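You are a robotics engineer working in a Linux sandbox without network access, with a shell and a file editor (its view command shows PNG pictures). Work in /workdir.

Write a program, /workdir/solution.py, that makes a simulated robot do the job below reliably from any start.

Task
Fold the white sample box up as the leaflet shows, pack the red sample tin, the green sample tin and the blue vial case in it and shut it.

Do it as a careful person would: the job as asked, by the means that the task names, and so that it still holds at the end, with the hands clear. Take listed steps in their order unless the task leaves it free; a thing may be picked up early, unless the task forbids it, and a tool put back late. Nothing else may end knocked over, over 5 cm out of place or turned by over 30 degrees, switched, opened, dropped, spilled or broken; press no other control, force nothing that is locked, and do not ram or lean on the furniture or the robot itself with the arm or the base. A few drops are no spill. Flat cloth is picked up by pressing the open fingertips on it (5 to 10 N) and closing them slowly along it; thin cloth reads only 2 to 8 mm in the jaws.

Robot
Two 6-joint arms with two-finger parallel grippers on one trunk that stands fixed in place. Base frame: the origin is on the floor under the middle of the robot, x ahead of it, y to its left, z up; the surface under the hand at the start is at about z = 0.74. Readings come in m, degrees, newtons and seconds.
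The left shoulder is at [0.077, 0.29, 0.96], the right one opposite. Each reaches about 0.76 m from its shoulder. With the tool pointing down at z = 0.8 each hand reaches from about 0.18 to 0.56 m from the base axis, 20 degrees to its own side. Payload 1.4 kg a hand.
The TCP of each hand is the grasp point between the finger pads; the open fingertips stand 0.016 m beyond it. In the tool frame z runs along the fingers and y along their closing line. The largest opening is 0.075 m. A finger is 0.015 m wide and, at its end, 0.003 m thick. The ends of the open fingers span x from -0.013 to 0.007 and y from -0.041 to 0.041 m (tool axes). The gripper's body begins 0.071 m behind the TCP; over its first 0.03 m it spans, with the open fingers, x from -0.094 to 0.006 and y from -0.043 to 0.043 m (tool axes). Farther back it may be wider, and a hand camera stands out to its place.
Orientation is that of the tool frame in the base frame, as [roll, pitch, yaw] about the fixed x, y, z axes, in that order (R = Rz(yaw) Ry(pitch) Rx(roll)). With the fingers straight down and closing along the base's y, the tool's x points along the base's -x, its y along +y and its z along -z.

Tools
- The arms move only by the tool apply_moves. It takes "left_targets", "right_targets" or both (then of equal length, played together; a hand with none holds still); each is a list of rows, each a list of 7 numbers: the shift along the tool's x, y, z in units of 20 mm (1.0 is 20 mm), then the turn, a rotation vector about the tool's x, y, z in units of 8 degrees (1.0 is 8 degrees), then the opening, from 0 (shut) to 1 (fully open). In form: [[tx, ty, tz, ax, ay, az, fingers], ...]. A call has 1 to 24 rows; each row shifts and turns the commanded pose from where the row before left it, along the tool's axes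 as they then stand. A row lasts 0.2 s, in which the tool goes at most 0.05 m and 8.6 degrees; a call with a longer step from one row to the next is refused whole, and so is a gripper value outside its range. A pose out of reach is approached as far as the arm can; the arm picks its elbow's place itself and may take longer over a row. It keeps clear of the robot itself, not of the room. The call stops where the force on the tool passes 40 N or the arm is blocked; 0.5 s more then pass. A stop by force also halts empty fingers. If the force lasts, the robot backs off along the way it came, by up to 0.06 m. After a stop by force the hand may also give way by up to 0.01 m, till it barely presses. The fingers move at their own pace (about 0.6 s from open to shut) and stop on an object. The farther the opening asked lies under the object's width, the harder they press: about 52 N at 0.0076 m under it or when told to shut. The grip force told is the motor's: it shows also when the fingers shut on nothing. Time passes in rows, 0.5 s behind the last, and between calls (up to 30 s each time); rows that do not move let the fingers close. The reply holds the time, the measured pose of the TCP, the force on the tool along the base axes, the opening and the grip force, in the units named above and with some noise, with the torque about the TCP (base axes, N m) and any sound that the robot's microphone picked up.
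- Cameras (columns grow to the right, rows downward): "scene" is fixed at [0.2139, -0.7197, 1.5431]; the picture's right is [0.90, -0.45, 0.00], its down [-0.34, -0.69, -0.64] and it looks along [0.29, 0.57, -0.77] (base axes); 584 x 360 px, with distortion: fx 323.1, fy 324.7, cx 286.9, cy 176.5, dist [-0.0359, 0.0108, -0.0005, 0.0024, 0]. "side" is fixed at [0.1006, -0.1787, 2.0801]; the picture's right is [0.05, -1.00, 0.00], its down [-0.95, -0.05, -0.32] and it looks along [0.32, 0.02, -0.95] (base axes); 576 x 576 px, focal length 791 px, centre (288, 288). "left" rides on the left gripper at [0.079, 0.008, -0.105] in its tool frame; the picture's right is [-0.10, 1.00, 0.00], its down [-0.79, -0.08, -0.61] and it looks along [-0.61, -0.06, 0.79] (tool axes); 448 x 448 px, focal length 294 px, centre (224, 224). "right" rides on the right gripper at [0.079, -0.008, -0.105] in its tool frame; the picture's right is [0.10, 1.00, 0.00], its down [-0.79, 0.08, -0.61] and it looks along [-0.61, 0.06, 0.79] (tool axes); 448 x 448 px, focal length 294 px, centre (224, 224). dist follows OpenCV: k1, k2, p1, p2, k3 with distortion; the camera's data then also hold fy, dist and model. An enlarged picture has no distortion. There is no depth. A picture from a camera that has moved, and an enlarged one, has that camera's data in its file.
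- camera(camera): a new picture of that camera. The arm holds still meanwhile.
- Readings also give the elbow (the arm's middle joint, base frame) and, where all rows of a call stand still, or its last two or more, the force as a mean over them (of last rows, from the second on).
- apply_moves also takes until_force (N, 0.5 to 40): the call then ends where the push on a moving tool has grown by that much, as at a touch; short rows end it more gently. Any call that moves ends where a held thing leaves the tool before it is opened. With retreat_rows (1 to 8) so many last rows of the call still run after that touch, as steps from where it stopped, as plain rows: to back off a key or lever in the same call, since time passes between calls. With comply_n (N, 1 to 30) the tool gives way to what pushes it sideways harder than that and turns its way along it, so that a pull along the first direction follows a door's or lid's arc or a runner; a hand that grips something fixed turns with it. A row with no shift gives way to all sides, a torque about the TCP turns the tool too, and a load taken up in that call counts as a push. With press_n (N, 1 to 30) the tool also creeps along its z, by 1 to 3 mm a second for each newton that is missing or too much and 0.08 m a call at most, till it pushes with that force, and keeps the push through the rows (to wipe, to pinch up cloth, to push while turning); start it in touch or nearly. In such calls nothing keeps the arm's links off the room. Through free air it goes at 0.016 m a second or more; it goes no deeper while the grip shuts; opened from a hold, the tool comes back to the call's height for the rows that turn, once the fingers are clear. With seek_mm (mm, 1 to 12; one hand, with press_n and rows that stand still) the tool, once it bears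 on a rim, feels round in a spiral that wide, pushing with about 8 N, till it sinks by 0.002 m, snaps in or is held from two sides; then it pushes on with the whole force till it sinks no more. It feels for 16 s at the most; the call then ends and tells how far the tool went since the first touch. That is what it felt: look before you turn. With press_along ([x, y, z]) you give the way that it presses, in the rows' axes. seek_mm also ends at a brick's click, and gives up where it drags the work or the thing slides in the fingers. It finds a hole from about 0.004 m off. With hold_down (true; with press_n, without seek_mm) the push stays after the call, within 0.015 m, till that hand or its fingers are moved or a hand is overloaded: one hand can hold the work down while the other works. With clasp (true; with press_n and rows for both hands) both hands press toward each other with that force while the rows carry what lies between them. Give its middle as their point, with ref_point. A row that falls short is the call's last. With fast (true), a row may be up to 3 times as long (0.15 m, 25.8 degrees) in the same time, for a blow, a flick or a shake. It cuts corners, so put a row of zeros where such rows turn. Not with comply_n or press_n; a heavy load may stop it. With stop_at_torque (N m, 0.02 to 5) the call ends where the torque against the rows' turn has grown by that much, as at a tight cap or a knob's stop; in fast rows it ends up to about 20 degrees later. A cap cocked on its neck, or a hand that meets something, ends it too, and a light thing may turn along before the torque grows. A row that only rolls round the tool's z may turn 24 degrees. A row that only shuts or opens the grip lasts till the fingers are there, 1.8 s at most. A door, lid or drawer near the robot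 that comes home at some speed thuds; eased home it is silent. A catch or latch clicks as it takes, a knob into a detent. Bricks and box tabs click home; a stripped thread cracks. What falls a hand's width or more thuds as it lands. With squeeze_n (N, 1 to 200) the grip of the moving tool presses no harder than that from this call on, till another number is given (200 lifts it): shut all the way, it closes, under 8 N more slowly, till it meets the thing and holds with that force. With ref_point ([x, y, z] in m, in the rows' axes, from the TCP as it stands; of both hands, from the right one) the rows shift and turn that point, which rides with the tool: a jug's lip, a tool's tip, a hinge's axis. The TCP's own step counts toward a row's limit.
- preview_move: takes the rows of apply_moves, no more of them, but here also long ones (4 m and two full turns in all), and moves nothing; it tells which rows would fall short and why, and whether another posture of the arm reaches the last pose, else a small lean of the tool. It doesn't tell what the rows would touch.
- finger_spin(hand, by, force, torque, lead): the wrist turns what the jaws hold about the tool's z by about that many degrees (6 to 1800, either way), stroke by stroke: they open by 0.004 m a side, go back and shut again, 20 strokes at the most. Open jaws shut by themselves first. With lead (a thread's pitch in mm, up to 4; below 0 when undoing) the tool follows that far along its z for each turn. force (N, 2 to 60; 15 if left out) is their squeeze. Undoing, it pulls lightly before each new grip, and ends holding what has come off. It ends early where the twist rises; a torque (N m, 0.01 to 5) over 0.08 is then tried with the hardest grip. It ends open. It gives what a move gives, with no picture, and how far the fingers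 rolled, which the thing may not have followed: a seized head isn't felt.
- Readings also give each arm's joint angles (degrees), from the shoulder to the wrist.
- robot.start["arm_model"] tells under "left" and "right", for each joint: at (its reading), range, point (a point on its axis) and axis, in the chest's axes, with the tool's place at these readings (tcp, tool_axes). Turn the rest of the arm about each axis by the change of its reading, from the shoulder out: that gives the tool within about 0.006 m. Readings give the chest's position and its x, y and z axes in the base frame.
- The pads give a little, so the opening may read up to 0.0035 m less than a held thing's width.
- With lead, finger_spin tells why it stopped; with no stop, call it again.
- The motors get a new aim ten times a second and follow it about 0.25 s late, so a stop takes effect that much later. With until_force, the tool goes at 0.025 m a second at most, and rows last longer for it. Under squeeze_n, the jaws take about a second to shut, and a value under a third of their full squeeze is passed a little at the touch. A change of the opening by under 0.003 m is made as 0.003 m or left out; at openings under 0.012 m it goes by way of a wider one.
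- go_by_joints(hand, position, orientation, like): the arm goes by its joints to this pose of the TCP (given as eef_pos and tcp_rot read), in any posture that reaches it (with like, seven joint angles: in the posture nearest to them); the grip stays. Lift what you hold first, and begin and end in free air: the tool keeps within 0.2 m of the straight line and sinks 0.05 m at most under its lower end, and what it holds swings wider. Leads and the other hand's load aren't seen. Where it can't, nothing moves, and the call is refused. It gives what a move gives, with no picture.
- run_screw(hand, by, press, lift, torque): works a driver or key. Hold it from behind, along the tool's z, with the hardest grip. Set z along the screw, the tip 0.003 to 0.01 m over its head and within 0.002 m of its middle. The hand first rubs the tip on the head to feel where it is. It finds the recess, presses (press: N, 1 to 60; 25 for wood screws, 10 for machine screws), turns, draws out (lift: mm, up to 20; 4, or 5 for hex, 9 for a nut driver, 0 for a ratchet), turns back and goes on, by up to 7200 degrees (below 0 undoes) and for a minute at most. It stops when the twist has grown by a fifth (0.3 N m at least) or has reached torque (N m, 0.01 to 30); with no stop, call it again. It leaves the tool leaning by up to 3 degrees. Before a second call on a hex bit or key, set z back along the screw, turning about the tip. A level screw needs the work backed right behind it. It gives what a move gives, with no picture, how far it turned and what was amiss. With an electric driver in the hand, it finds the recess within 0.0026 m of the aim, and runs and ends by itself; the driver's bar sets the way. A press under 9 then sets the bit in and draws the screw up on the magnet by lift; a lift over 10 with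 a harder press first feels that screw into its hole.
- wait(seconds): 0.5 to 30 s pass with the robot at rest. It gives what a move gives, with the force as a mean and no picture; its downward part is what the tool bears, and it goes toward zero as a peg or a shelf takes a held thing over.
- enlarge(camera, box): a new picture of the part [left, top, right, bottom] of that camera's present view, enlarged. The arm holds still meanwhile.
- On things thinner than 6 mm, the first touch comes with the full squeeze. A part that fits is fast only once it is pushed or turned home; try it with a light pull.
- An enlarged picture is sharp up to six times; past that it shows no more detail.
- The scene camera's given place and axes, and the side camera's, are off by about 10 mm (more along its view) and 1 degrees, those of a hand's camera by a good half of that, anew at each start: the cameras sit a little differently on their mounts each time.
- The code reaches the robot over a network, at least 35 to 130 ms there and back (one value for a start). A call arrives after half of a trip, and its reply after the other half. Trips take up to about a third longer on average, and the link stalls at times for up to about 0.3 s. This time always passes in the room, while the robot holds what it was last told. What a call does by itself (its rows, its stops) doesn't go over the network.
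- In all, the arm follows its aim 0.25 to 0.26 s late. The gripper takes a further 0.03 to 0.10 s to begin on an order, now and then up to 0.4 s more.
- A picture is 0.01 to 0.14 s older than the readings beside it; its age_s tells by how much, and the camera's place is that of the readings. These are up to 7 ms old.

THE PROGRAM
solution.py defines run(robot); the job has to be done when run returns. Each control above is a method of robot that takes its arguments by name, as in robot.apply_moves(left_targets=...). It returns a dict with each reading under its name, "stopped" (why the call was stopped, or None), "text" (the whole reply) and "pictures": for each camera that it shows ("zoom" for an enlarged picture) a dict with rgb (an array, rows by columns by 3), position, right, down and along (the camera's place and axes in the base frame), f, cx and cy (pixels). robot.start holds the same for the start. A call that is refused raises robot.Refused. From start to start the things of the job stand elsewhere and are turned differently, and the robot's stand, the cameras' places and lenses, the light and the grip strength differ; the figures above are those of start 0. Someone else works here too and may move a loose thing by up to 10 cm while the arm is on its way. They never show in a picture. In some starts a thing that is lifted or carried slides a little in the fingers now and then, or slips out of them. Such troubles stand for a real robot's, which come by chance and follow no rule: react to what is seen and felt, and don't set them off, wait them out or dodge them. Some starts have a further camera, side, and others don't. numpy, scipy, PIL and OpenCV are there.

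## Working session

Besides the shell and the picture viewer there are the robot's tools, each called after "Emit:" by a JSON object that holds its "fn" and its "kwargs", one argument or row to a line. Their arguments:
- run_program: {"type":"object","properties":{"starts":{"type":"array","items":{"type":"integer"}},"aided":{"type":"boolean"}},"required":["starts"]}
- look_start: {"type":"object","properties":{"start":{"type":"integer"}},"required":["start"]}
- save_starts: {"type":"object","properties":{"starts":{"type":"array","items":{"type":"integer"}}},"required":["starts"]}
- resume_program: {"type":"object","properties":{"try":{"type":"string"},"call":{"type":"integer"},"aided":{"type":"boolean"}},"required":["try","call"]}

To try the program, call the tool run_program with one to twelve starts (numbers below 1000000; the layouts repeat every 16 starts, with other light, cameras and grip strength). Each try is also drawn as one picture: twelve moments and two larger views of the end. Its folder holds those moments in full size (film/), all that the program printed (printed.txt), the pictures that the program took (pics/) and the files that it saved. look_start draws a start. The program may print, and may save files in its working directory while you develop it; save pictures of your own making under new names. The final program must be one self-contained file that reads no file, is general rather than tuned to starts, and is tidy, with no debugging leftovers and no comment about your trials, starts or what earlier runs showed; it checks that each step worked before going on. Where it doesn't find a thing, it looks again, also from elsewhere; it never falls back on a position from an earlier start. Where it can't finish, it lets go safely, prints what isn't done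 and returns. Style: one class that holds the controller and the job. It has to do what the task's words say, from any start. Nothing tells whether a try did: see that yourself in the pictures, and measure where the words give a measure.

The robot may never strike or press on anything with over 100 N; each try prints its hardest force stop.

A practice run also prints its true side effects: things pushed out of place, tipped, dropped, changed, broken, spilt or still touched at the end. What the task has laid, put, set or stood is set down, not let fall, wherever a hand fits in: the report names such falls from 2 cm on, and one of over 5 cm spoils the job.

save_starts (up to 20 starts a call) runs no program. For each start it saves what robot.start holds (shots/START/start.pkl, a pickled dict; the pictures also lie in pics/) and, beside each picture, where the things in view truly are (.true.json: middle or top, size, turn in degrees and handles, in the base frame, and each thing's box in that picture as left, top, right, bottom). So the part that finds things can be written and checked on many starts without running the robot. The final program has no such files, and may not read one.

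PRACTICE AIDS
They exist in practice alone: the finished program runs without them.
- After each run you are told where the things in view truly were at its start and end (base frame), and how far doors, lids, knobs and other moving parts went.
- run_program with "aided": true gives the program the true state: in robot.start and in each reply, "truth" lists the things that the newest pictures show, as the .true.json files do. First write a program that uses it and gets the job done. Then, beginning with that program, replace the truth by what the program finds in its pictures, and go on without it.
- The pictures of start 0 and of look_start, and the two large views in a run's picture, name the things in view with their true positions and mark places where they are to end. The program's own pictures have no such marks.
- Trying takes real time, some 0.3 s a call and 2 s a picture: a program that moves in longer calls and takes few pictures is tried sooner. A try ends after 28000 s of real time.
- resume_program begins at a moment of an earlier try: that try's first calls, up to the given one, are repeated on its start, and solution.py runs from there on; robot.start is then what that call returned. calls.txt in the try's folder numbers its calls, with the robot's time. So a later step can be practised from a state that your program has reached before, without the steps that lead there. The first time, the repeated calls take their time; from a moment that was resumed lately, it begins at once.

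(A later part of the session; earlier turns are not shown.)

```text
truly, at the end (base frame, m): white sample box middle [0.406, -0.003, 0.741], turned 180.0 degrees; red sample tin middle [0.375, 0.029, 0.753], turned 106.0 degrees; white sample box inside top [0.406, -0.005, 0.743], turned 180.0 degrees; green sample tin middle [0.374, -0.029, 0.753], turned 165.0 degrees; blue vial case middle [0.439, 0.01, 0.753], turned -90.0 degrees; white sample box wall top middle [0.406, 0.075, 0.791], turned to 87.3 degrees (shut 90.0, open 0.0); white sample box front wall middle [0.406, 0.079, 0.766], turned to 89.4 degrees (shut 90.0, open 0.0); white sample box inner wall middle [0.406, 0.072, 0.767], turned to 91.8 degrees (shut 90.0, open 0.0); white sample box lid flap middle [0.406, 0.067, 0.771], turned to 87.2 degrees (shut 90.0, open 0.0); white sample box right back ear middle [0.347, -0.081, 0.766], turned to 89.6 degrees (shut 90.0, open 0.0); white sample box back wall middle [0.406, -0.086, 0.766], turned to 87.4 degrees (shut 90.0, open 0.0); white sample box left front ear middle [0.463, 0.075, 0.766], turned to 89.6 degrees (shut 90.0, open 0.0); white sample box left back ear middle [0.465, -0.082, 0.766], turned to 89.4 degrees (shut 90.0, open 0.0); white sample box right side middle [0.32, -0.003, 0.766], turned to 90.3 degrees (shut 90.0, open 0.0); white sample box right lid wing middle [0.325, -0.007, 0.772], turned to 94.5 degrees (shut 90.0, open 0.0); white sample box lid middle [0.406, -0.01, 0.791], turned to 92.4 degrees (shut 90.0, open 0.0)
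truly, parts that move: white sample box right side turns from 90 (shut) to 0 (open) degrees: 0 at the start, 0 to 159.6 on the way, 90.3 at the end; white sample box right front ear turns from 90 (shut) to 0 (open) degrees: -0 at the start, -74.2 to 154.5 on the way, 89.6 at the end; white sample box inner wall turns from 90 (shut) to 0 (open) degrees: 0 at the start, -0.1 to 137.7 on the way, 91.8 at the end; white sample box wall top turns from 90 (shut) to 0 (open) degrees: -0 at the start, -0.7 to 88.1 on the way, 87.3 at the end; white sample box front wall turns from 90 (shut) to 0 (open) degrees: -0 at the start, -0.8 to 90.7 on the way, 89.4 at the end; white sample box right back ear turns from 90 (shut) to 0 (open) degrees: 0 at the start, -74.1 to 160.6 on the way, 89.6 at the end; white sample box back wall turns from 90 (shut) to 0 (open) degrees: -0 at the start, -1.2 to 90.5 on the way, 87.4 at the end; white sample box left front ear turns from 90 (shut) to 0 (open) degrees: -0 at the start, -71.8 to 152 on the way, 89.6 at the end
The box is folded, packed and shut.

start 306: the program ran to its end; ended at 910 s after 433 calls; force stops 0; side effects: none; picture: runs/098_start306/film.png
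truly, at the start (base frame, m): white sample box middle [0.46, -0.203, 0.741], turned -164.0 degrees; red sample tin middle [0.646, 0.112, 0.75], turned 94.0 degrees; white sample box inside top [0.461, -0.204, 0.743], turned -164.0 degrees; green sample tin middle [0.484, 0.089, 0.75], turned -5.0 degrees; blue vial case middle [0.637, -0.03, 0.75], turned 124.0 degrees; white sample box right side middle [0.353, -0.233, 0.741], turned to 0.0 degrees (shut 90.0, open 0.0); white sample box right front ear middle [0.324, -0.13, 0.741], turned to -0.0 degrees (shut 90.0, open 0.0); white sample box right back ear middle [0.382, -0.335, 0.741], turned to 0.0 degrees (shut 90.0, open 0.0); white sample box front wall middle [0.431, -0.1, 0.741], turned to -0.0 degrees (shut 90.0, open 0.0); white sample box wall top middle [0.423, -0.074, 0.741], turned to -0.0 degrees (shut 90.0, open 0.0); white sample box back wall middle [0.489, -0.305, 0.741], turned to -0.0 degrees (shut 90.0, open 0.0); white sample box inner wall middle [0.416, -0.047, 0.741], turned to 0.0 degrees (shut 90.0, open 0.0); white sample box right lid wing middle [0.421, -0.433, 0.741], turned to 0.0 degrees (shut 90.0, open 0.0); white sample box left side middle [0.567, -0.172, 0.741], turned to 0.0 degrees (shut 90.0, open 0.0); white sample box left front ear middle [0.537, -0.069, 0.741], turned to -0.0 degrees (shut 90.0, open 0.0); white sample box lid middle [0.517, -0.402, 0.741], turned to 0.0 degrees (shut 90.0, open 0.0)
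truly, at the end (base frame, m): white sample box middle [0.402, -0.019, 0.741], turned 179.0 degrees; red sample tin middle [0.37, 0.012, 0.753], turned -45.0 degrees; white sample box inside top [0.402, -0.02, 0.743], turned 179.0 degrees; green sample tin middle [0.373, -0.043, 0.753], turned -87.0 degrees; blue vial case middle [0.437, -0.007, 0.753], turned 89.0 degrees; white sample box right front ear middle [0.347, 0.061, 0.766], turned to 89.6 degrees (shut 90.0, open 0.0); white sample box wall top middle [0.404, 0.06, 0.791], turned to 88.0 degrees (shut 90.0, open 0.0); white sample box front wall middle [0.404, 0.063, 0.766], turned to 89.4 degrees (shut 90.0, open 0.0); white sample box lid flap middle [0.404, 0.052, 0.774], turned to 88.1 degrees (shut 90.0, open 0.0); white sample box inner wall middle [0.404, 0.056, 0.767], turned to 91.1 degrees (shut 90.0, open 0.0); white sample box right back ear middle [0.342, -0.095, 0.766], turned to 89.9 degrees (shut 90.0, open 0.0); white sample box back wall middle [0.4, -0.101, 0.766], turned to 87.4 degrees (shut 90.0, open 0.0); white sample box left front ear middle [0.461, 0.058, 0.766], turned to 89.6 degrees (shut 90.0, open 0.0); white sample box left back ear middle [0.459, -0.098, 0.766], turned to 89.9 degrees (shut 90.0, open 0.0); white sample box right side middle [0.316, -0.016, 0.766], turned to 90.1 degrees (shut 90.0, open 0.0); white sample box right lid wing middle [0.322, -0.02, 0.773], turned to 95.2 degrees (shut 90.0, open 0.0)
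truly, parts that move: white sample box right side turns from 90 (shut) to 0 (open) degrees: 0 at the start, 0 to 160.1 on the way, 90.1 at the end; white sample box right front ear turns from 90 (shut) to 0 (open) degrees: -0 at the start, -75.7 to 154.3 on the way, 89.6 at the end; white sample box right back ear turns from 90 (shut) to 0 (open) degrees: 0 at the start, -75.6 to 160 on the way, 89.9 at the end; white sample box front wall turns from 90 (shut) to 0 (open) degrees: -0 at the start, -1.5 to 90.7 on the way, 89.4 at the end; white sample box wall top turns from 90 (shut) to 0 (open) degrees: -0 at the start, -0.6 to 89.4 on the way, 88 at the end; white sample box back wall turns from 90 (shut) to 0 (open) degrees: -0 at the start, -1.9 to 90.6 on the way, 87.4 at the end; white sample box inner wall turns from 90 (shut) to 0 (open) degrees: 0 at the start, 0 to 137.5 on the way, 91.1 at the end; white sample box right lid wing turns from 90 (shut) to 0 (open) degrees: 0 at the start, 0 to 164.1 on the way, 95.2 at the end
The box is folded, packed and shut.

start 307: the program ran to its end; ended at 886 s after 424 calls; force stops 0; side effects: none; picture: runs/098_start307/film.png
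truly, at the start (base frame, m): white sample box middle [0.458, -0.235, 0.741], turned 169.0 degrees; red sample tin middle [0.377, 0.067, 0.75], turned 139.0 degrees; white sample box inside top [0.458, -0.237, 0.743], turned 169.0 degrees; green sample tin middle [0.39, 0.223, 0.75], turned 59.0 degrees; blue vial case middle [0.557, 0.104, 0.75], turned 110.0 degrees; white sample box right side middle [0.349, -0.214, 0.741], turned to 0.0 degrees (shut 90.0, open 0.0); white sample box right back ear middle [0.33, -0.318, 0.741], turned to 0.0 degrees (shut 90.0, open 0.0); white sample box back wall middle [0.438, -0.34, 0.741], turned to -0.0 degrees (shut 90.0, open 0.0); white sample box right front ear middle [0.37, -0.109, 0.741], turned to -0.0 degrees (shut 90.0, open 0.0); white sample box front wall middle [0.478, -0.131, 0.741], turned to -0.0 degrees (shut 90.0, open 0.0); white sample box right lid wing middle [0.32, -0.423, 0.741], turned to 0.0 degrees (shut 90.0, open 0.0); white sample box lid middle [0.419, -0.439, 0.741], turned to 0.0 degrees (shut 90.0, open 0.0); white sample box wall top middle [0.484, -0.103, 0.741], turned to -0.0 degrees (shut 90.0, open 0.0); white sample box left side middle [0.568, -0.256, 0.741], turned to 0.0 degrees (shut 90.0, open 0.0); white sample box left back ear middle [0.548, -0.36, 0.741], turned to 0.0 degrees (shut 90.0, open 0.0); white sample box inner wall middle [0.489, -0.077, 0.741], turned to 0.0 degrees (shut 90.0, open 0.0)
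truly, at the end (base frame, m): white sample box middle [0.395, -0.002, 0.741], turned -179.0 degrees; red sample tin middle [0.361, 0.026, 0.753], turned 45.0 degrees; white sample box inside top [0.395, -0.004, 0.743], turned -179.0 degrees; green sample tin middle [0.363, -0.031, 0.753], turned -21.0 degrees; blue vial case middle [0.426, 0.01, 0.753], turned 91.0 degrees; white sample box right front ear middle [0.336, 0.075, 0.766], turned to 89.6 degrees (shut 90.0, open 0.0); white sample box wall top middle [0.393, 0.076, 0.791], turned to 88.9 degrees (shut 90.0, open 0.0); white sample box front wall middle [0.393, 0.08, 0.766], turned to 89.4 degrees (shut 90.0, open 0.0); white sample box back wall middle [0.396, -0.085, 0.766], turned to 87.4 degrees (shut 90.0, open 0.0); white sample box inner wall middle [0.393, 0.073, 0.766], turned to 90.5 degrees (shut 90.0, open 0.0); white sample box lid flap middle [0.393, 0.068, 0.771], turned to 87.2 degrees (shut 90.0, open 0.0); white sample box left back ear middle [0.455, -0.08, 0.766], turned to 89.4 degrees (shut 90.0, open 0.0); white sample box left front ear middle [0.451, 0.077, 0.766], turned to 89.6 degrees (shut 90.0, open 0.0); white sample box right side middle [0.308, -0.004, 0.766], turned to 89.9 degrees (shut 90.0, open 0.0); white sample box right lid wing middle [0.314, -0.007, 0.772], turned to 94.2 degrees (shut 90.0, open 0.0); white sample box lid middle [0.395, -0.009, 0.791], turned to 92.3 degrees (shut 90.0, open 0.0)
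truly, parts that move: white sample box right side turns from 90 (shut) to 0 (open) degrees: 0 at the start, 0 to 159.8 on the way, 89.9 at the end; white sample box right back ear turns from 90 (shut) to 0 (open) degrees: 0 at the start, -74.8 to 160.7 on the way, 89.4 at the end; white sample box back wall turns from 90 (shut) to 0 (open) degrees: -0 at the start, -1.2 to 90.5 on the way, 87.4 at the end; white sample box right front ear turns from 90 (shut) to 0 (open) degrees: -0 at the start, -74.9 to 153.5 on the way, 89.6 at the end; white sample box front wall turns from 90 (shut) to 0 (open) degrees: -0 at the start, -1.2 to 90.7 on the way, 89.4 at the end; white sample box right lid wing turns from 90 (shut) to 0 (open) degrees: 0 at the start, 0 to 162.8 on the way, 94.2 at the end; white sample box lid turns from 90 (shut) to 0 (open) degrees: 0 at the start, -0.5 to 92.3 on the way, 92.3 at the end; white sample box wall top turns from 90 (shut) to 0 (open) degrees: -0 at the start, -0.7 to 90 on the way, 88.9 at the end
The box is folded, packed and shut.

start 308: the program ran to its end; ended at 953 s after 436 calls; force stops 0; side effects: none; picture: runs/098_start308/film.png
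truly, at the start (base frame, m): white sample box middle [0.446, -0.243, 0.741], turned -157.0 degrees; red sample tin middle [0.398, 0.11, 0.75], turned -48.0 degrees; white sample box inside top [0.446, -0.244, 0.743], turned -157.0 degrees; green sample tin middle [0.448, 0.02, 0.75], turned 75.0 degrees; blue vial case middle [0.649, 0.095, 0.75], turned 64.0 degrees; white sample box right front ear middle [0.301, -0.187, 0.741], turned to -0.0 degrees (shut 90.0, open 0.0); white sample box wall top middle [0.393, -0.119, 0.741], turned to -0.0 degrees (shut 90.0, open 0.0); white sample box inner wall middle [0.382, -0.094, 0.741], turned to 0.0 degrees (shut 90.0, open 0.0); white sample box front wall middle [0.404, -0.145, 0.741], turned to -0.0 degrees (shut 90.0, open 0.0); white sample box right side middle [0.343, -0.286, 0.741], turned to 0.0 degrees (shut 90.0, open 0.0); white sample box left front ear middle [0.506, -0.1, 0.741], turned to -0.0 degrees (shut 90.0, open 0.0); white sample box right back ear middle [0.385, -0.383, 0.741], turned to 0.0 degrees (shut 90.0, open 0.0); white sample box left side middle [0.548, -0.199, 0.741], turned to 0.0 degrees (shut 90.0, open 0.0); white sample box back wall middle [0.487, -0.34, 0.741], turned to -0.0 degrees (shut 90.0, open 0.0); white sample box left back ear middle [0.589, -0.296, 0.741], turned to 0.0 degrees (shut 90.0, open 0.0); white sample box right lid wing middle [0.435, -0.476, 0.741], turned to 0.0 degrees (shut 90.0, open 0.0)
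truly, at the end (base frame, m): white sample box middle [0.387, -0.021, 0.741], turned 179.0 degrees; red sample tin middle [0.356, 0.01, 0.753], turned -133.0 degrees; white sample box inside top [0.387, -0.022, 0.743], turned 179.0 degrees; green sample tin middle [0.359, -0.047, 0.753], turned 2.0 degrees; blue vial case middle [0.42, -0.013, 0.753], turned -91.0 degrees; white sample box wall top middle [0.388, 0.058, 0.791], turned to 88.4 degrees (shut 90.0, open 0.0); white sample box right front ear middle [0.331, 0.059, 0.766], turned to 89.6 degrees (shut 90.0, open 0.0); white sample box right back ear middle [0.327, -0.098, 0.766], turned to 89.5 degrees (shut 90.0, open 0.0); white sample box back wall middle [0.386, -0.103, 0.766], turned to 87.4 degrees (shut 90.0, open 0.0); white sample box front wall middle [0.388, 0.061, 0.766], turned to 89.4 degrees (shut 90.0, open 0.0); white sample box inner wall middle [0.388, 0.054, 0.767], turned to 90.8 degrees (shut 90.0, open 0.0); white sample box lid flap middle [0.388, 0.05, 0.771], turned to 87.4 degrees (shut 90.0, open 0.0); white sample box left back ear middle [0.445, -0.1, 0.766], turned to 89.5 degrees (shut 90.0, open 0.0); white sample box left front ear middle [0.446, 0.057, 0.766], turned to 89.6 degrees (shut 90.0, open 0.0); white sample box lid middle [0.387, -0.028, 0.791], turned to 92.2 degrees (shut 90.0, open 0.0); white sample box right lid wing middle [0.307, -0.023, 0.772], turned to 95.7 degrees (shut 90.0, open 0.0)
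truly, parts that move: white sample box right front ear turns from 90 (shut) to 0 (open) degrees: -0 at the start, -70.7 to 153.8 on the way, 89.6 at the end; white sample box wall top turns from 90 (shut) to 0 (open) degrees: -0 at the start, -0.7 to 89.7 on the way, 88.4 at the end; white sample box inner wall turns from 90 (shut) to 0 (open) degrees: 0 at the start, -0.1 to 139 on the way, 90.8 at the end; white sample box front wall turns from 90 (shut) to 0 (open) degrees: -0 at the start, -0.5 to 90.7 on the way, 89.4 at the end; white sample box right side turns from 90 (shut) to 0 (open) degrees: 0 at the start, 0 to 158.6 on the way, 90.5 at the end; white sample box left front ear turns from 90 (shut) to 0 (open) degrees: -0 at the start, -76.5 to 150.1 on the way, 89.6 at the end; white sample box right back ear turns from 90 (shut) to 0 (open) degrees: 0 at the start, -70.7 to 160.6 on the way, 89.5 at the end; white sample box left side turns from 90 (shut) to 0 (open) degrees: 0 at the start, 0 to 160.3 on the way, 90.2 at the end
The box is folded, packed and shut.

start 309: the program ran to its end; ended at 940 s after 420 calls; force stops 0; side effects: none; picture: runs/098_start309/film.png
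truly, at the start (base frame, m): white sample box middle [0.492, -0.259, 0.741], turned -179.0 degrees; red sample tin middle [0.477, -0.009, 0.75], turned 140.0 degrees; white sample box inside top [0.493, -0.261, 0.743], turned -179.0 degrees; green sample tin middle [0.501, 0.12, 0.75], turned 150.0 degrees; blue vial case middle [0.597, 0.014, 0.75], turned -170.0 degrees; white sample box right side middle [0.381, -0.261, 0.741], turned to 0.0 degrees (shut 90.0, open 0.0); white sample box right front ear middle [0.38, -0.153, 0.741], turned to -0.0 degrees (shut 90.0, open 0.0); white sample box right back ear middle [0.383, -0.366, 0.741], turned to 0.0 degrees (shut 90.0, open 0.0); white sample box front wall middle [0.491, -0.153, 0.741], turned to -0.0 degrees (shut 90.0, open 0.0); white sample box wall top middle [0.491, -0.125, 0.741], turned to -0.0 degrees (shut 90.0, open 0.0); white sample box inner wall middle [0.491, -0.098, 0.741], turned to 0.0 degrees (shut 90.0, open 0.0); white sample box back wall middle [0.494, -0.366, 0.741], turned to -0.0 degrees (shut 90.0, open 0.0); white sample box right lid wing middle [0.394, -0.471, 0.741], turned to 0.0 degrees (shut 90.0, open 0.0); white sample box left side middle [0.604, -0.258, 0.741], turned to 0.0 degrees (shut 90.0, open 0.0); white sample box lid middle [0.495, -0.467, 0.741], turned to 0.0 degrees (shut 90.0, open 0.0); white sample box left front ear middle [0.602, -0.151, 0.741], turned to -0.0 degrees (shut 90.0, open 0.0)
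truly, at the end (base frame, m): white sample box middle [0.39, 0.0, 0.741], turned -180.0 degrees; red sample tin middle [0.359, 0.033, 0.753], turned -26.0 degrees; white sample box inside top [0.39, -0.002, 0.743], turned -180.0 degrees; green sample tin middle [0.361, -0.026, 0.753], turned 57.0 degrees; blue vial case middle [0.425, 0.012, 0.753], turned 91.0 degrees; white sample box right front ear middle [0.333, 0.078, 0.766], turned to 89.6 degrees (shut 90.0, open 0.0); white sample box wall top middle [0.39, 0.079, 0.791], turned to 89.4 degrees (shut 90.0, open 0.0); white sample box front wall middle [0.39, 0.082, 0.766], turned to 89.4 degrees (shut 90.0, open 0.0); white sample box inner wall middle [0.39, 0.075, 0.766], turned to 89.8 degrees (shut 90.0, open 0.0); white sample box lid flap middle [0.39, 0.07, 0.771], turned to 87.1 degrees (shut 90.0, open 0.0); white sample box right back ear middle [0.332, -0.079, 0.766], turned to 89.5 degrees (shut 90.0, open 0.0); white sample box back wall middle [0.391, -0.083, 0.766], turned to 87.4 degrees (shut 90.0, open 0.0); white sample box left front ear middle [0.447, 0.079, 0.766], turned to 89.6 degrees (shut 90.0, open 0.0); white sample box left back ear middle [0.45, -0.078, 0.766], turned to 89.4 degrees (shut 90.0, open 0.0); white sample box right side middle [0.304, -0.001, 0.766], turned to 90.4 degrees (shut 90.0, open 0.0); white sample box right lid wing middle [0.31, -0.004, 0.772], turned to 95.7 degrees (shut 90.0, open 0.0)
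truly, parts that move: white sample box right side turns from 90 (shut) to 0 (open) degrees: 0 at the start, 0 to 159.7 on the way, 90.4 at the end; white sample box right front ear turns from 90 (shut) to 0 (open) degrees: -0 at the start, -74.5 to 153.4 on the way, 89.6 at the end; white sample box right back ear turns from 90 (shut) to 0 (open) degrees: 0 at the start, -74.5 to 159.2 on the way, 89.5 at the end; white sample box front wall turns from 90 (shut) to 0 (open) degrees: -0 at the start, -0.7 to 90.7 on the way, 89.4 at the end; white sample box wall top turns from 90 (shut) to 0 (open) degrees: -0 at the start, -0.6 to 90.2 on the way, 89.4 at the end; white sample box inner wall turns from 90 (shut) to 0 (open) degrees: 0 at the start, 0 to 138.4 on the way, 89.8 at the end; white sample box back wall turns from 90 (shut) to 0 (open) degrees: -0 at the start, -1.1 to 90.6 on the way, 87.4 at the end; white sample box right lid wing turns from 90 (shut) to 0 (open) degrees: 0 at the start, 0 to 165.1 on the way, 95.7 at the end
The box is folded, packed and shut.

start 310: the program ran to its end; ended at 879 s after 425 calls; force stops 0; side effects: none; picture: runs/098_start310/film.png
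truly, at the start (base frame, m): white sample box middle [0.353, -0.139, 0.741], turned -156.0 degrees; red sample tin middle [0.654, 0.135, 0.75], turned -54.0 degrees; white sample box inside top [0.354, -0.141, 0.743], turned -156.0 degrees; green sample tin middle [0.516, 0.075, 0.75], turned -105.0 degrees; blue vial case middle [0.432, 0.291, 0.75], turned -61.0 degrees; white sample box right side middle [0.251, -0.184, 0.741], turned to 0.0 degrees (shut 90.0, open 0.0); white sample box front wall middle [0.31, -0.042, 0.741], turned to -0.0 degrees (shut 90.0, open 0.0); white sample box right front ear middle [0.208, -0.086, 0.741], turned to -0.0 degrees (shut 90.0, open 0.0); white sample box right back ear middle [0.294, -0.281, 0.741], turned to 0.0 degrees (shut 90.0, open 0.0); white sample box back wall middle [0.396, -0.237, 0.741], turned to -0.0 degrees (shut 90.0, open 0.0); white sample box wall top middle [0.299, -0.016, 0.741], turned to -0.0 degrees (shut 90.0, open 0.0); white sample box inner wall middle [0.288, 0.009, 0.741], turned to 0.0 degrees (shut 90.0, open 0.0); white sample box left side middle [0.455, -0.095, 0.741], turned to 0.0 degrees (shut 90.0, open 0.0); white sample box left front ear middle [0.411, 0.004, 0.741], turned to -0.0 degrees (shut 90.0, open 0.0); white sample box left back ear middle [0.497, -0.191, 0.741], turned to 0.0 degrees (shut 90.0, open 0.0); white sample box lid middle [0.436, -0.329, 0.741], turned to 0.0 degrees (shut 90.0, open 0.0)
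truly, at the end (base frame, m): white sample box middle [0.398, -0.003, 0.741], turned -179.0 degrees; red sample tin middle [0.368, 0.03, 0.753], turned -145.0 degrees; green sample tin middle [0.37, -0.028, 0.753], turned 124.0 degrees; blue vial case middle [0.434, 0.012, 0.753], turned -88.0 degrees; white sample box wall top middle [0.398, 0.076, 0.791], turned to 89.4 degrees (shut 90.0, open 0.0); white sample box right front ear middle [0.341, 0.075, 0.766], turned to 89.6 degrees (shut 90.0, open 0.0); white sample box front wall middle [0.398, 0.079, 0.766], turned to 89.4 degrees (shut 90.0, open 0.0); white sample box right back ear middle [0.34, -0.082, 0.766], turned to 89.4 degrees (shut 90.0, open 0.0); white sample box inner wall middle [0.398, 0.072, 0.766], turned to 90.2 degrees (shut 90.0, open 0.0); white sample box lid flap middle [0.398, 0.068, 0.771], turned to 86.8 degrees (shut 90.0, open 0.0); white sample box back wall middle [0.399, -0.085, 0.766], turned to 87.4 degrees (shut 90.0, open 0.0); white sample box left back ear middle [0.458, -0.081, 0.766], turned to 89.4 degrees (shut 90.0, open 0.0); white sample box right side middle [0.312, -0.004, 0.766], turned to 90.3 degrees (shut 90.0, open 0.0); white sample box right lid wing middle [0.318, -0.007, 0.772], turned to 94.4 degrees (shut 90.0, open 0.0); white sample box lid middle [0.398, -0.01, 0.791], turned to 92.4 degrees (shut 90.0, open 0.0); white sample box left lid wing middle [0.479, -0.006, 0.772], turned to 94.0 degrees (shut 90.0, open 0.0)
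truly, parts that move: white sample box right side turns from 90 (shut) to 0 (open) degrees: 0 at the start, 0 to 159.4 on the way, 90.3 at the end; white sample box front wall turns from 90 (shut) to 0 (open) degrees: -0 at the start, -0.8 to 90.7 on the way, 89.4 at the end; white sample box right front ear turns from 90 (shut) to 0 (open) degrees: -0 at the start, -73.4 to 153.6 on the way, 89.6 at the end; white sample box right back ear turns from 90 (shut) to 0 (open) degrees: 0 at the start, -73.4 to 159.7 on the way, 89.4 at the end; white sample box back wall turns from 90 (shut) to 0 (open) degrees: -0 at the start, -1.3 to 90.6 on the way, 87.4 at the end; white sample box wall top turns from 90 (shut) to 0 (open) degrees: -0 at the start, -0.7 to 89.7 on the way, 89.4 at the end; white sample box inner wall turns from 90 (shut) to 0 (open) degrees: 0 at the start, 0 to 139.3 on the way, 90.2 at the end; white sample box left side turns from 90 (shut) to 0 (open) degrees: 0 at the start, 0 to 159 on the way, 90.1 at the end
The box is folded, packed and shut.

start 311: the program ran to its end; ended at 944 s after 453 calls; force stops 2, the hardest at 40 N; side effects: none; picture: runs/098_start311/film.png
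truly, at the start (base frame, m): white sample box middle [0.459, -0.033, 0.741], turned -174.0 degrees; red sample tin middle [0.415, 0.246, 0.75], turned 111.0 degrees; white sample box inside top [0.459, -0.035, 0.743], turned -174.0 degrees; green sample tin middle [0.63, 0.142, 0.75], turned 32.0 degrees; blue vial case middle [0.657, 0.014, 0.75], turned -66.0 degrees; white sample box right front ear middle [0.338, 0.063, 0.741], turned to -0.0 degrees (shut 90.0, open 0.0); white sample box inner wall middle [0.443, 0.128, 0.741], turned to 0.0 degrees (shut 90.0, open 0.0); white sample box wall top middle [0.446, 0.1, 0.741], turned to -0.0 degrees (shut 90.0, open 0.0); white sample box front wall middle [0.449, 0.073, 0.741], turned to -0.0 degrees (shut 90.0, open 0.0); white sample box right side middle [0.348, -0.044, 0.741], turned to 0.0 degrees (shut 90.0, open 0.0); white sample box right lid wing middle [0.379, -0.253, 0.741], turned to 0.0 degrees (shut 90.0, open 0.0); white sample box lid flap middle [0.489, -0.335, 0.741], turned to 0.0 degrees (shut 90.0, open 0.0); white sample box left front ear middle [0.559, 0.085, 0.741], turned to -0.0 degrees (shut 90.0, open 0.0); white sample box lid middle [0.48, -0.239, 0.741], turned to 0.0 degrees (shut 90.0, open 0.0); white sample box right back ear middle [0.359, -0.149, 0.741], turned to 0.0 degrees (shut 90.0, open 0.0); white sample box left side middle [0.57, -0.022, 0.741], turned to 0.0 degrees (shut 90.0, open 0.0)
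truly, at the end (base frame, m): white sample box middle [0.414, 0.001, 0.741], turned -179.0 degrees; red sample tin middle [0.38, 0.031, 0.753], turned 20.0 degrees; white sample box inside top [0.414, 0.0, 0.743], turned -179.0 degrees; green sample tin middle [0.382, -0.026, 0.753], turned -44.0 degrees; blue vial case middle [0.445, 0.014, 0.753], turned -90.0 degrees; white sample box right front ear middle [0.356, 0.079, 0.766], turned to 89.6 degrees (shut 90.0, open 0.0); white sample box wall top middle [0.413, 0.08, 0.791], turned to 88.3 degrees (shut 90.0, open 0.0); white sample box right back ear middle [0.356, -0.078, 0.766], turned to 89.5 degrees (shut 90.0, open 0.0); white sample box front wall middle [0.413, 0.083, 0.766], turned to 89.4 degrees (shut 90.0, open 0.0); white sample box back wall middle [0.415, -0.081, 0.766], turned to 87.4 degrees (shut 90.0, open 0.0); white sample box lid flap middle [0.413, 0.072, 0.774], turned to 88.1 degrees (shut 90.0, open 0.0); white sample box inner wall middle [0.413, 0.076, 0.767], turned to 90.8 degrees (shut 90.0, open 0.0); white sample box left back ear middle [0.474, -0.076, 0.766], turned to 89.4 degrees (shut 90.0, open 0.0); white sample box left front ear middle [0.47, 0.081, 0.766], turned to 89.6 degrees (shut 90.0, open 0.0); white sample box right side middle [0.327, 0.0, 0.766], turned to 90.1 degrees (shut 90.0, open 0.0); white sample box right lid wing middle [0.334, -0.003, 0.774], turned to 95.4 degrees (shut 90.0, open 0.0)
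truly, parts that move: white sample box right front ear turns from 90 (shut) to 0 (open) degrees: -0 at the start, -74.6 to 153.5 on the way, 89.6 at the end; white sample box inner wall turns from 90 (shut) to 0 (open) degrees: 0 at the start, 0 to 137.7 on the way, 90.8 at the end; white sample box wall top turns from 90 (shut) to 0 (open) degrees: -0 at the start, -0.5 to 88.8 on the way, 88.3 at the end; white sample box front wall turns from 90 (shut) to 0 (open) degrees: -0 at the start, -0.8 to 90.7 on the way, 89.4 at the end; white sample box right side turns from 90 (shut) to 0 (open) degrees: 0 at the start, 0 to 159.8 on the way, 90.1 at the end; white sample box right lid wing turns from 90 (shut) to 0 (open) degrees: 0 at the start, 0 to 164.7 on the way, 95.4 at the end; white sample box lid flap turns from 90 (shut) to 0 (open) degrees: 0 at the start, 0 to 124.9 on the way, 88.1 at the end; white sample box left front ear turns from 90 (shut) to 0 (open) degrees: -0 at the start, -75.9 to 150.9 on the way, 89.6 at the end
The box is folded, packed and shut.
```

```bash
cd /workdir; ls runs/098_start301/pics/*.png | tail -12; cat mont.py; python3 mont.py v/m301.png 4 400 $(ls runs/098_start301/pics/*.png | tail -12)
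```

```text
runs/098_start301/pics/458_left.png
runs/098_start301/pics/460_left.png
runs/098_start301/pics/465_left.png
runs/098_start301/pics/470_left.png
runs/098_start301/pics/472_left.png
runs/098_start301/pics/479_left.png
runs/098_start301/pics/485_left.png
runs/098_start301/pics/487_left.png
runs/098_start301/pics/490_left.png
runs/098_start301/pics/492_left.png
runs/098_start301/pics/500_left.png
runs/098_start301/pics/513_left.png
import sys
from PIL import Image, ImageDraw
out=sys.argv[1]; cols=int(sys.argv[2]); w=int(sys.argv[3]); fs=sys.argv[4:]
ims=[Image.open(f).convert('RGB') for f in fs]
ims=[i.resize((w,int(i.height*w/i.width)),Image.LANCZOS) for i in ims]
h=max(i.height for i in ims)
M=Image.new('RGB',(w*cols,h*((len(ims)+cols-1)//cols)))
for k,i in enumerate(ims):
    ImageDraw.Draw(i).text((3,3),fs[k].split('/')[-1],fill=(255,255,0))
    M.paste(i,(k%cols*w,k//cols*h))
M.save(out)
```

View /workdir/runs/098_start301/film.png

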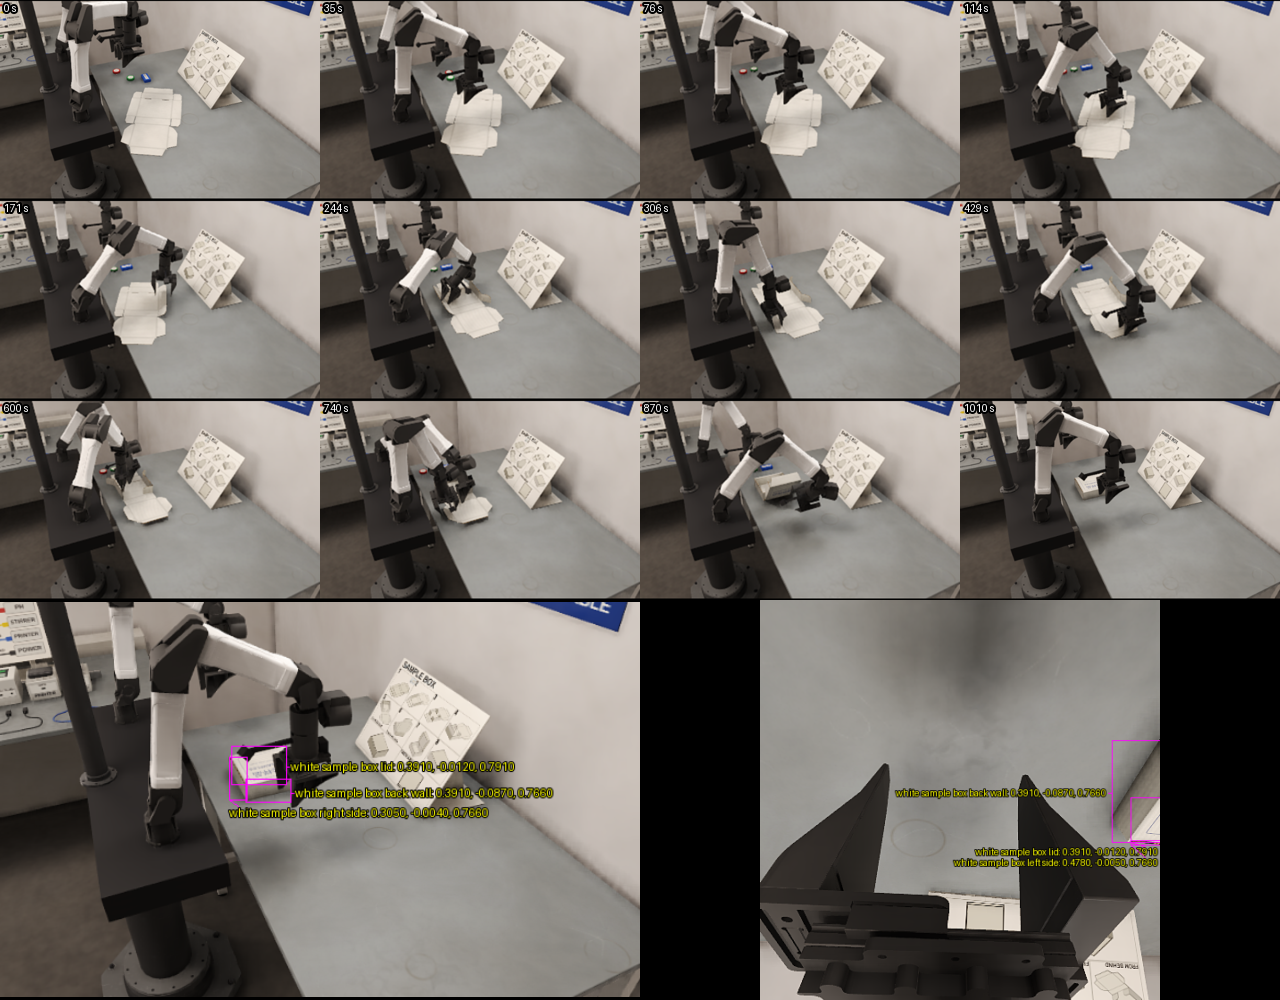

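View /workdir/v/m301.png

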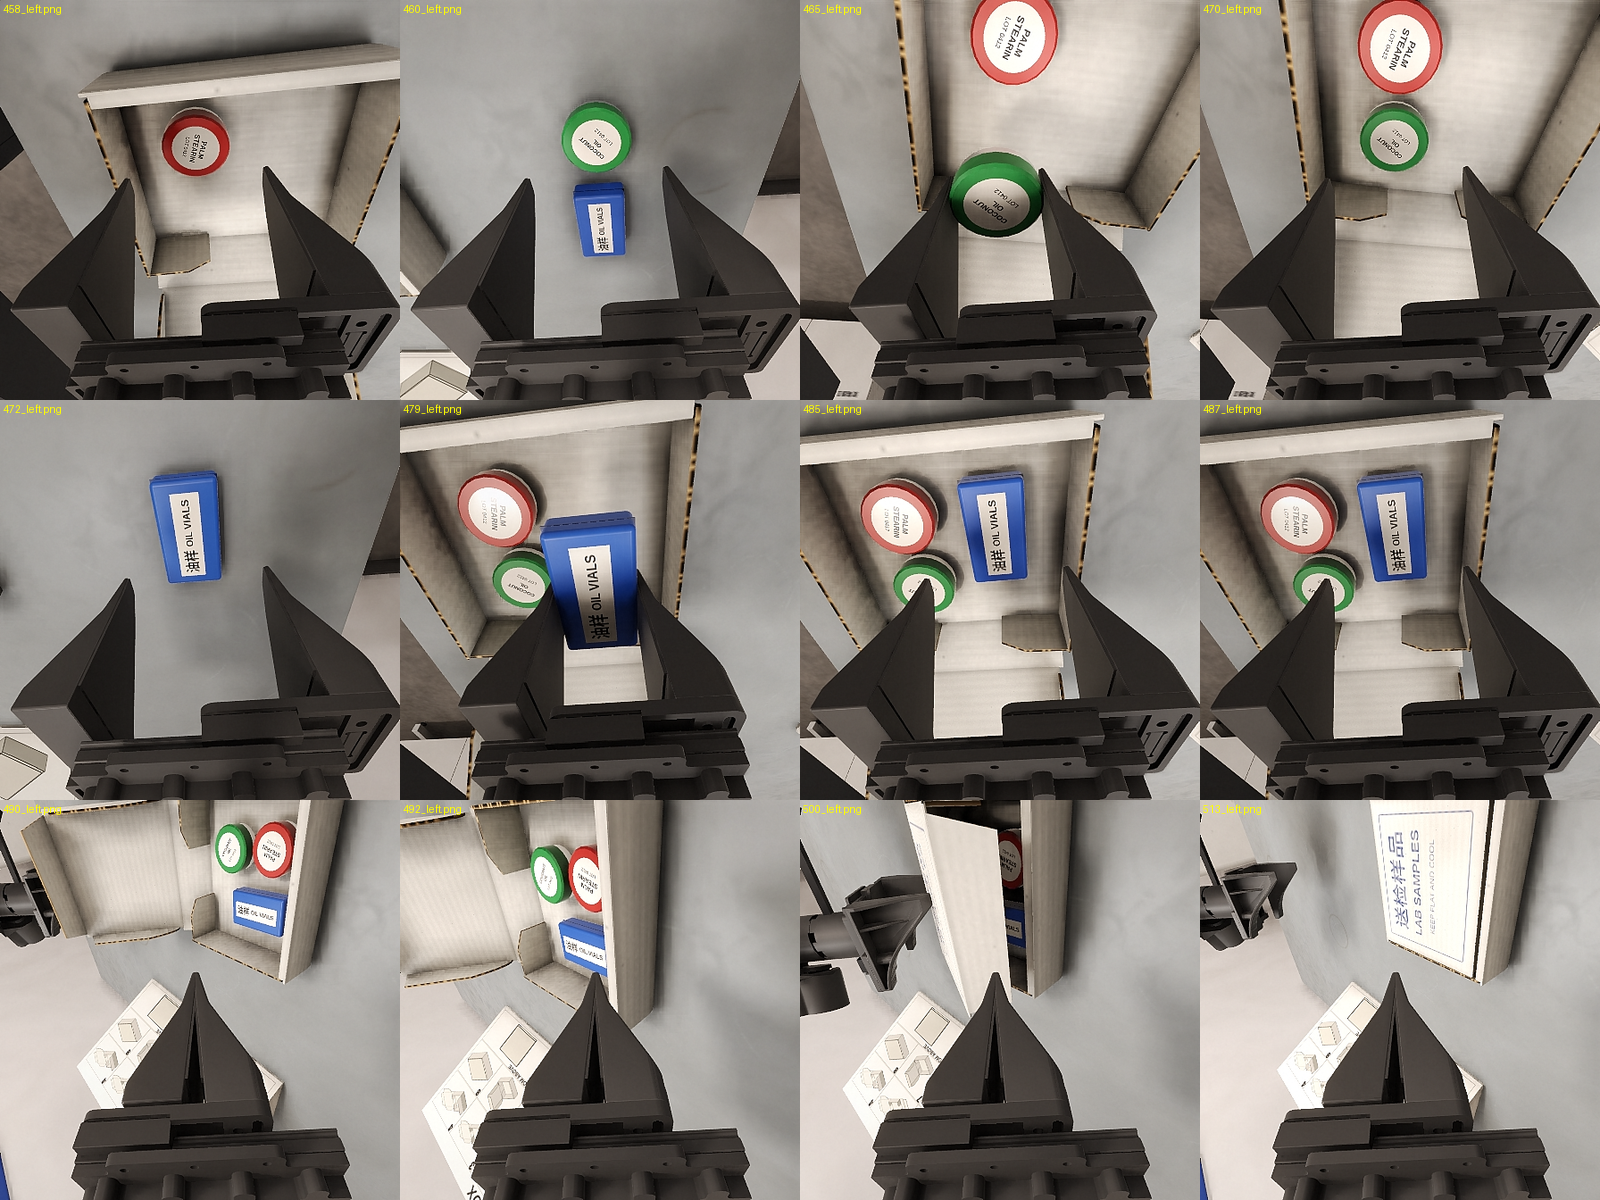

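Emit:
{"fn": "run_program", "kwargs": {
  "starts": [312,313,314,315,416,417,418,420,421,422,423,424]
}}

```text
start 312: the program ran to its end; ended at 898 s after 421 calls; force stops 0; side effects: none; picture: runs/099_start312/film.png
truly, at the start (base frame, m): white sample box middle [0.507, -0.041, 0.741], turned -151.0 degrees; red sample tin middle [0.384, 0.182, 0.75], turned 111.0 degrees; white sample box inside top [0.508, -0.043, 0.743], turned -151.0 degrees; green sample tin middle [0.413, 0.282, 0.75], turned 154.0 degrees; blue vial case middle [0.551, 0.266, 0.75], turned -39.0 degrees; white sample box right front ear middle [0.358, -0.002, 0.741], turned to -0.0 degrees (shut 90.0, open 0.0); white sample box right side middle [0.41, -0.096, 0.741], turned to 0.0 degrees (shut 90.0, open 0.0); white sample box wall top middle [0.441, 0.076, 0.741], turned to -0.0 degrees (shut 90.0, open 0.0); white sample box front wall middle [0.455, 0.051, 0.741], turned to -0.0 degrees (shut 90.0, open 0.0); white sample box inner wall middle [0.428, 0.099, 0.741], turned to 0.0 degrees (shut 90.0, open 0.0); white sample box right back ear middle [0.462, -0.188, 0.741], turned to 0.0 degrees (shut 90.0, open 0.0); white sample box back wall middle [0.559, -0.134, 0.741], turned to -0.0 degrees (shut 90.0, open 0.0); white sample box left front ear middle [0.551, 0.107, 0.741], turned to -0.0 degrees (shut 90.0, open 0.0); white sample box left side middle [0.604, 0.013, 0.741], turned to 0.0 degrees (shut 90.0, open 0.0); white sample box right lid wing middle [0.522, -0.274, 0.741], turned to 0.0 degrees (shut 90.0, open 0.0); white sample box lid middle [0.608, -0.222, 0.741], turned to 0.0 degrees (shut 90.0, open 0.0)
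truly, at the end (base frame, m): white sample box middle [0.403, 0.0, 0.741], turned -179.0 degrees; red sample tin middle [0.371, 0.031, 0.753], turned 23.0 degrees; white sample box inside top [0.403, -0.001, 0.743], turned -179.0 degrees; green sample tin middle [0.374, -0.026, 0.753], turned 75.0 degrees; blue vial case middle [0.44, 0.011, 0.753], turned -88.0 degrees; white sample box right front ear middle [0.344, 0.078, 0.766], turned to 89.6 degrees (shut 90.0, open 0.0); white sample box right back ear middle [0.345, -0.079, 0.766], turned to 89.4 degrees (shut 90.0, open 0.0); white sample box wall top middle [0.402, 0.079, 0.791], turned to 88.7 degrees (shut 90.0, open 0.0); white sample box back wall middle [0.404, -0.082, 0.766], turned to 87.4 degrees (shut 90.0, open 0.0); white sample box front wall middle [0.402, 0.082, 0.766], turned to 89.4 degrees (shut 90.0, open 0.0); white sample box inner wall middle [0.402, 0.075, 0.767], turned to 90.5 degrees (shut 90.0, open 0.0); white sample box lid flap middle [0.402, 0.071, 0.771], turned to 87.2 degrees (shut 90.0, open 0.0); white sample box left back ear middle [0.463, -0.077, 0.766], turned to 89.4 degrees (shut 90.0, open 0.0); white sample box left front ear middle [0.459, 0.08, 0.766], turned to 89.6 degrees (shut 90.0, open 0.0); white sample box lid middle [0.403, -0.007, 0.791], turned to 92.4 degrees (shut 90.0, open 0.0); white sample box right side middle [0.316, -0.001, 0.766], turned to 90.0 degrees (shut 90.0, open 0.0)
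truly, parts that move: white sample box right front ear turns from 90 (shut) to 0 (open) degrees: -0 at the start, -75 to 153.7 on the way, 89.6 at the end; white sample box right side turns from 90 (shut) to 0 (open) degrees: 0 at the start, 0 to 159.9 on the way, 90 at the end; white sample box wall top turns from 90 (shut) to 0 (open) degrees: -0 at the start, -0.7 to 89.7 on the way, 88.7 at the end; white sample box front wall turns from 90 (shut) to 0 (open) degrees: -0 at the start, -1.2 to 90.7 on the way, 89.4 at the end; white sample box inner wall turns from 90 (shut) to 0 (open) degrees: 0 at the start, 0 to 136.8 on the way, 90.5 at the end; white sample box right back ear turns from 90 (shut) to 0 (open) degrees: 0 at the start, -75 to 159.9 on the way, 89.4 at the end; white sample box back wall turns from 90 (shut) to 0 (open) degrees: -0 at the start, -1.2 to 90.5 on the way, 87.4 at the end; white sample box left front ear turns from 90 (shut) to 0 (open) degrees: -0 at the start, -75.1 to 149.1 on the way, 89.6 at the end
The box is folded, packed and shut.

start 313: the program ran to its end; ended at 934 s after 452 calls; force stops 0; side effects: none; picture: runs/099_start313/film.png
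truly, at the start (base frame, m): white sample box middle [0.389, -0.34, 0.741], turned 174.0 degrees; red sample tin middle [0.404, 0.111, 0.75], turned -51.0 degrees; white sample box inside top [0.389, -0.341, 0.743], turned 174.0 degrees; green sample tin middle [0.264, 0.038, 0.75], turned 5.0 degrees; blue vial case middle [0.509, 0.11, 0.75], turned -125.0 degrees; white sample box right front ear middle [0.29, -0.221, 0.741], turned to -0.0 degrees (shut 90.0, open 0.0); white sample box front wall middle [0.4, -0.234, 0.741], turned to -0.0 degrees (shut 90.0, open 0.0); white sample box wall top middle [0.403, -0.206, 0.741], turned to -0.0 degrees (shut 90.0, open 0.0); white sample box inner wall middle [0.406, -0.179, 0.741], turned to 0.0 degrees (shut 90.0, open 0.0); white sample box right side middle [0.278, -0.328, 0.741], turned to 0.0 degrees (shut 90.0, open 0.0); white sample box left front ear middle [0.51, -0.244, 0.741], turned to -0.0 degrees (shut 90.0, open 0.0); white sample box left side middle [0.5, -0.351, 0.741], turned to 0.0 degrees (shut 90.0, open 0.0); white sample box right back ear middle [0.268, -0.433, 0.741], turned to 0.0 degrees (shut 90.0, open 0.0); white sample box back wall middle [0.378, -0.445, 0.741], turned to -0.0 degrees (shut 90.0, open 0.0); white sample box left back ear middle [0.488, -0.456, 0.741], turned to 0.0 degrees (shut 90.0, open 0.0); white sample box right lid wing middle [0.267, -0.539, 0.741], turned to 0.0 degrees (shut 90.0, open 0.0)
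truly, at the end (base frame, m): white sample box middle [0.388, -0.002, 0.741], turned 180.0 degrees; green sample tin middle [0.359, -0.029, 0.753], turned -68.0 degrees; blue vial case middle [0.422, 0.01, 0.753], turned 89.0 degrees; white sample box wall top middle [0.388, 0.077, 0.791], turned to 88.6 degrees (shut 90.0, open 0.0); white sample box right front ear middle [0.331, 0.077, 0.766], turned to 89.6 degrees (shut 90.0, open 0.0); white sample box front wall middle [0.388, 0.08, 0.766], turned to 89.4 degrees (shut 90.0, open 0.0); white sample box lid flap middle [0.388, 0.069, 0.771], turned to 87.2 degrees (shut 90.0, open 0.0); white sample box right back ear middle [0.329, -0.08, 0.766], turned to 89.5 degrees (shut 90.0, open 0.0); white sample box back wall middle [0.388, -0.084, 0.766], turned to 87.5 degrees (shut 90.0, open 0.0); white sample box left back ear middle [0.446, -0.08, 0.766], turned to 89.5 degrees (shut 90.0, open 0.0); white sample box right side middle [0.301, -0.001, 0.766], turned to 90.0 degrees (shut 90.0, open 0.0); white sample box right lid wing middle [0.308, -0.005, 0.772], turned to 97.0 degrees (shut 90.0, open 0.0); white sample box lid middle [0.388, -0.009, 0.791], turned to 92.4 degrees (shut 90.0, open 0.0); white sample box left lid wing middle [0.467, -0.006, 0.772], turned to 97.1 degrees (shut 90.0, open 0.0); white sample box left side middle [0.474, -0.002, 0.766], turned to 90.1 degrees (shut 90.0, open 0.0); box leaflet middle [0.719, -0.207, 0.873], turned -81.0 degrees
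truly, parts that move: white sample box right front ear turns from 90 (shut) to 0 (open) degrees: -0 at the start, -74.7 to 153.4 on the way, 89.6 at the end; white sample box front wall turns from 90 (shut) to 0 (open) degrees: -0 at the start, -0.4 to 90.7 on the way, 89.4 at the end; white sample box wall top turns from 90 (shut) to 0 (open) degrees: -0 at the start, -0.7 to 89.9 on the way, 88.6 at the end; white sample box inner wall turns from 90 (shut) to 0 (open) degrees: 0 at the start, 0 to 137.5 on the way, 90.6 at the end; white sample box right side turns from 90 (shut) to 0 (open) degrees: 0 at the start, 0 to 159.8 on the way, 90 at the end; white sample box left front ear turns from 90 (shut) to 0 (open) degrees: -0 at the start, -77.2 to 153.7 on the way, 89.6 at the end; white sample box left side turns from 90 (shut) to 0 (open) degrees: 0 at the start, 0 to 160.5 on the way, 90.1 at the end; white sample box right back ear turns from 90 (shut) to 0 (open) degrees: 0 at the start, -74.7 to 159.9 on the way, 89.5 at the end
The box is folded, packed and shut.

start 314: the program ran to its end; ended at 921 s after 434 calls; force stops 0; side effects: none; picture: runs/099_start314/film.png
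truly, at the start (base frame, m): white sample box middle [0.48, -0.111, 0.741], turned 177.0 degrees; red sample tin middle [0.591, 0.116, 0.75], turned 165.0 degrees; white sample box inside top [0.48, -0.113, 0.743], turned 177.0 degrees; green sample tin middle [0.348, 0.104, 0.75], turned -113.0 degrees; blue vial case middle [0.47, 0.178, 0.75], turned -85.0 degrees; white sample box right side middle [0.369, -0.105, 0.741], turned to 0.0 degrees (shut 90.0, open 0.0); white sample box right back ear middle [0.364, -0.211, 0.741], turned to 0.0 degrees (shut 90.0, open 0.0); white sample box right front ear middle [0.375, 0.002, 0.741], turned to -0.0 degrees (shut 90.0, open 0.0); white sample box back wall middle [0.474, -0.217, 0.741], turned to -0.0 degrees (shut 90.0, open 0.0); white sample box inner wall middle [0.488, 0.05, 0.741], turned to 0.0 degrees (shut 90.0, open 0.0); white sample box right lid wing middle [0.368, -0.316, 0.741], turned to 0.0 degrees (shut 90.0, open 0.0); white sample box front wall middle [0.485, -0.005, 0.741], turned to -0.0 degrees (shut 90.0, open 0.0); white sample box wall top middle [0.487, 0.023, 0.741], turned to -0.0 degrees (shut 90.0, open 0.0); white sample box lid middle [0.469, -0.318, 0.741], turned to 0.0 degrees (shut 90.0, open 0.0); white sample box left side middle [0.591, -0.117, 0.741], turned to 0.0 degrees (shut 90.0, open 0.0); white sample box left back ear middle [0.585, -0.223, 0.741], turned to 0.0 degrees (shut 90.0, open 0.0)
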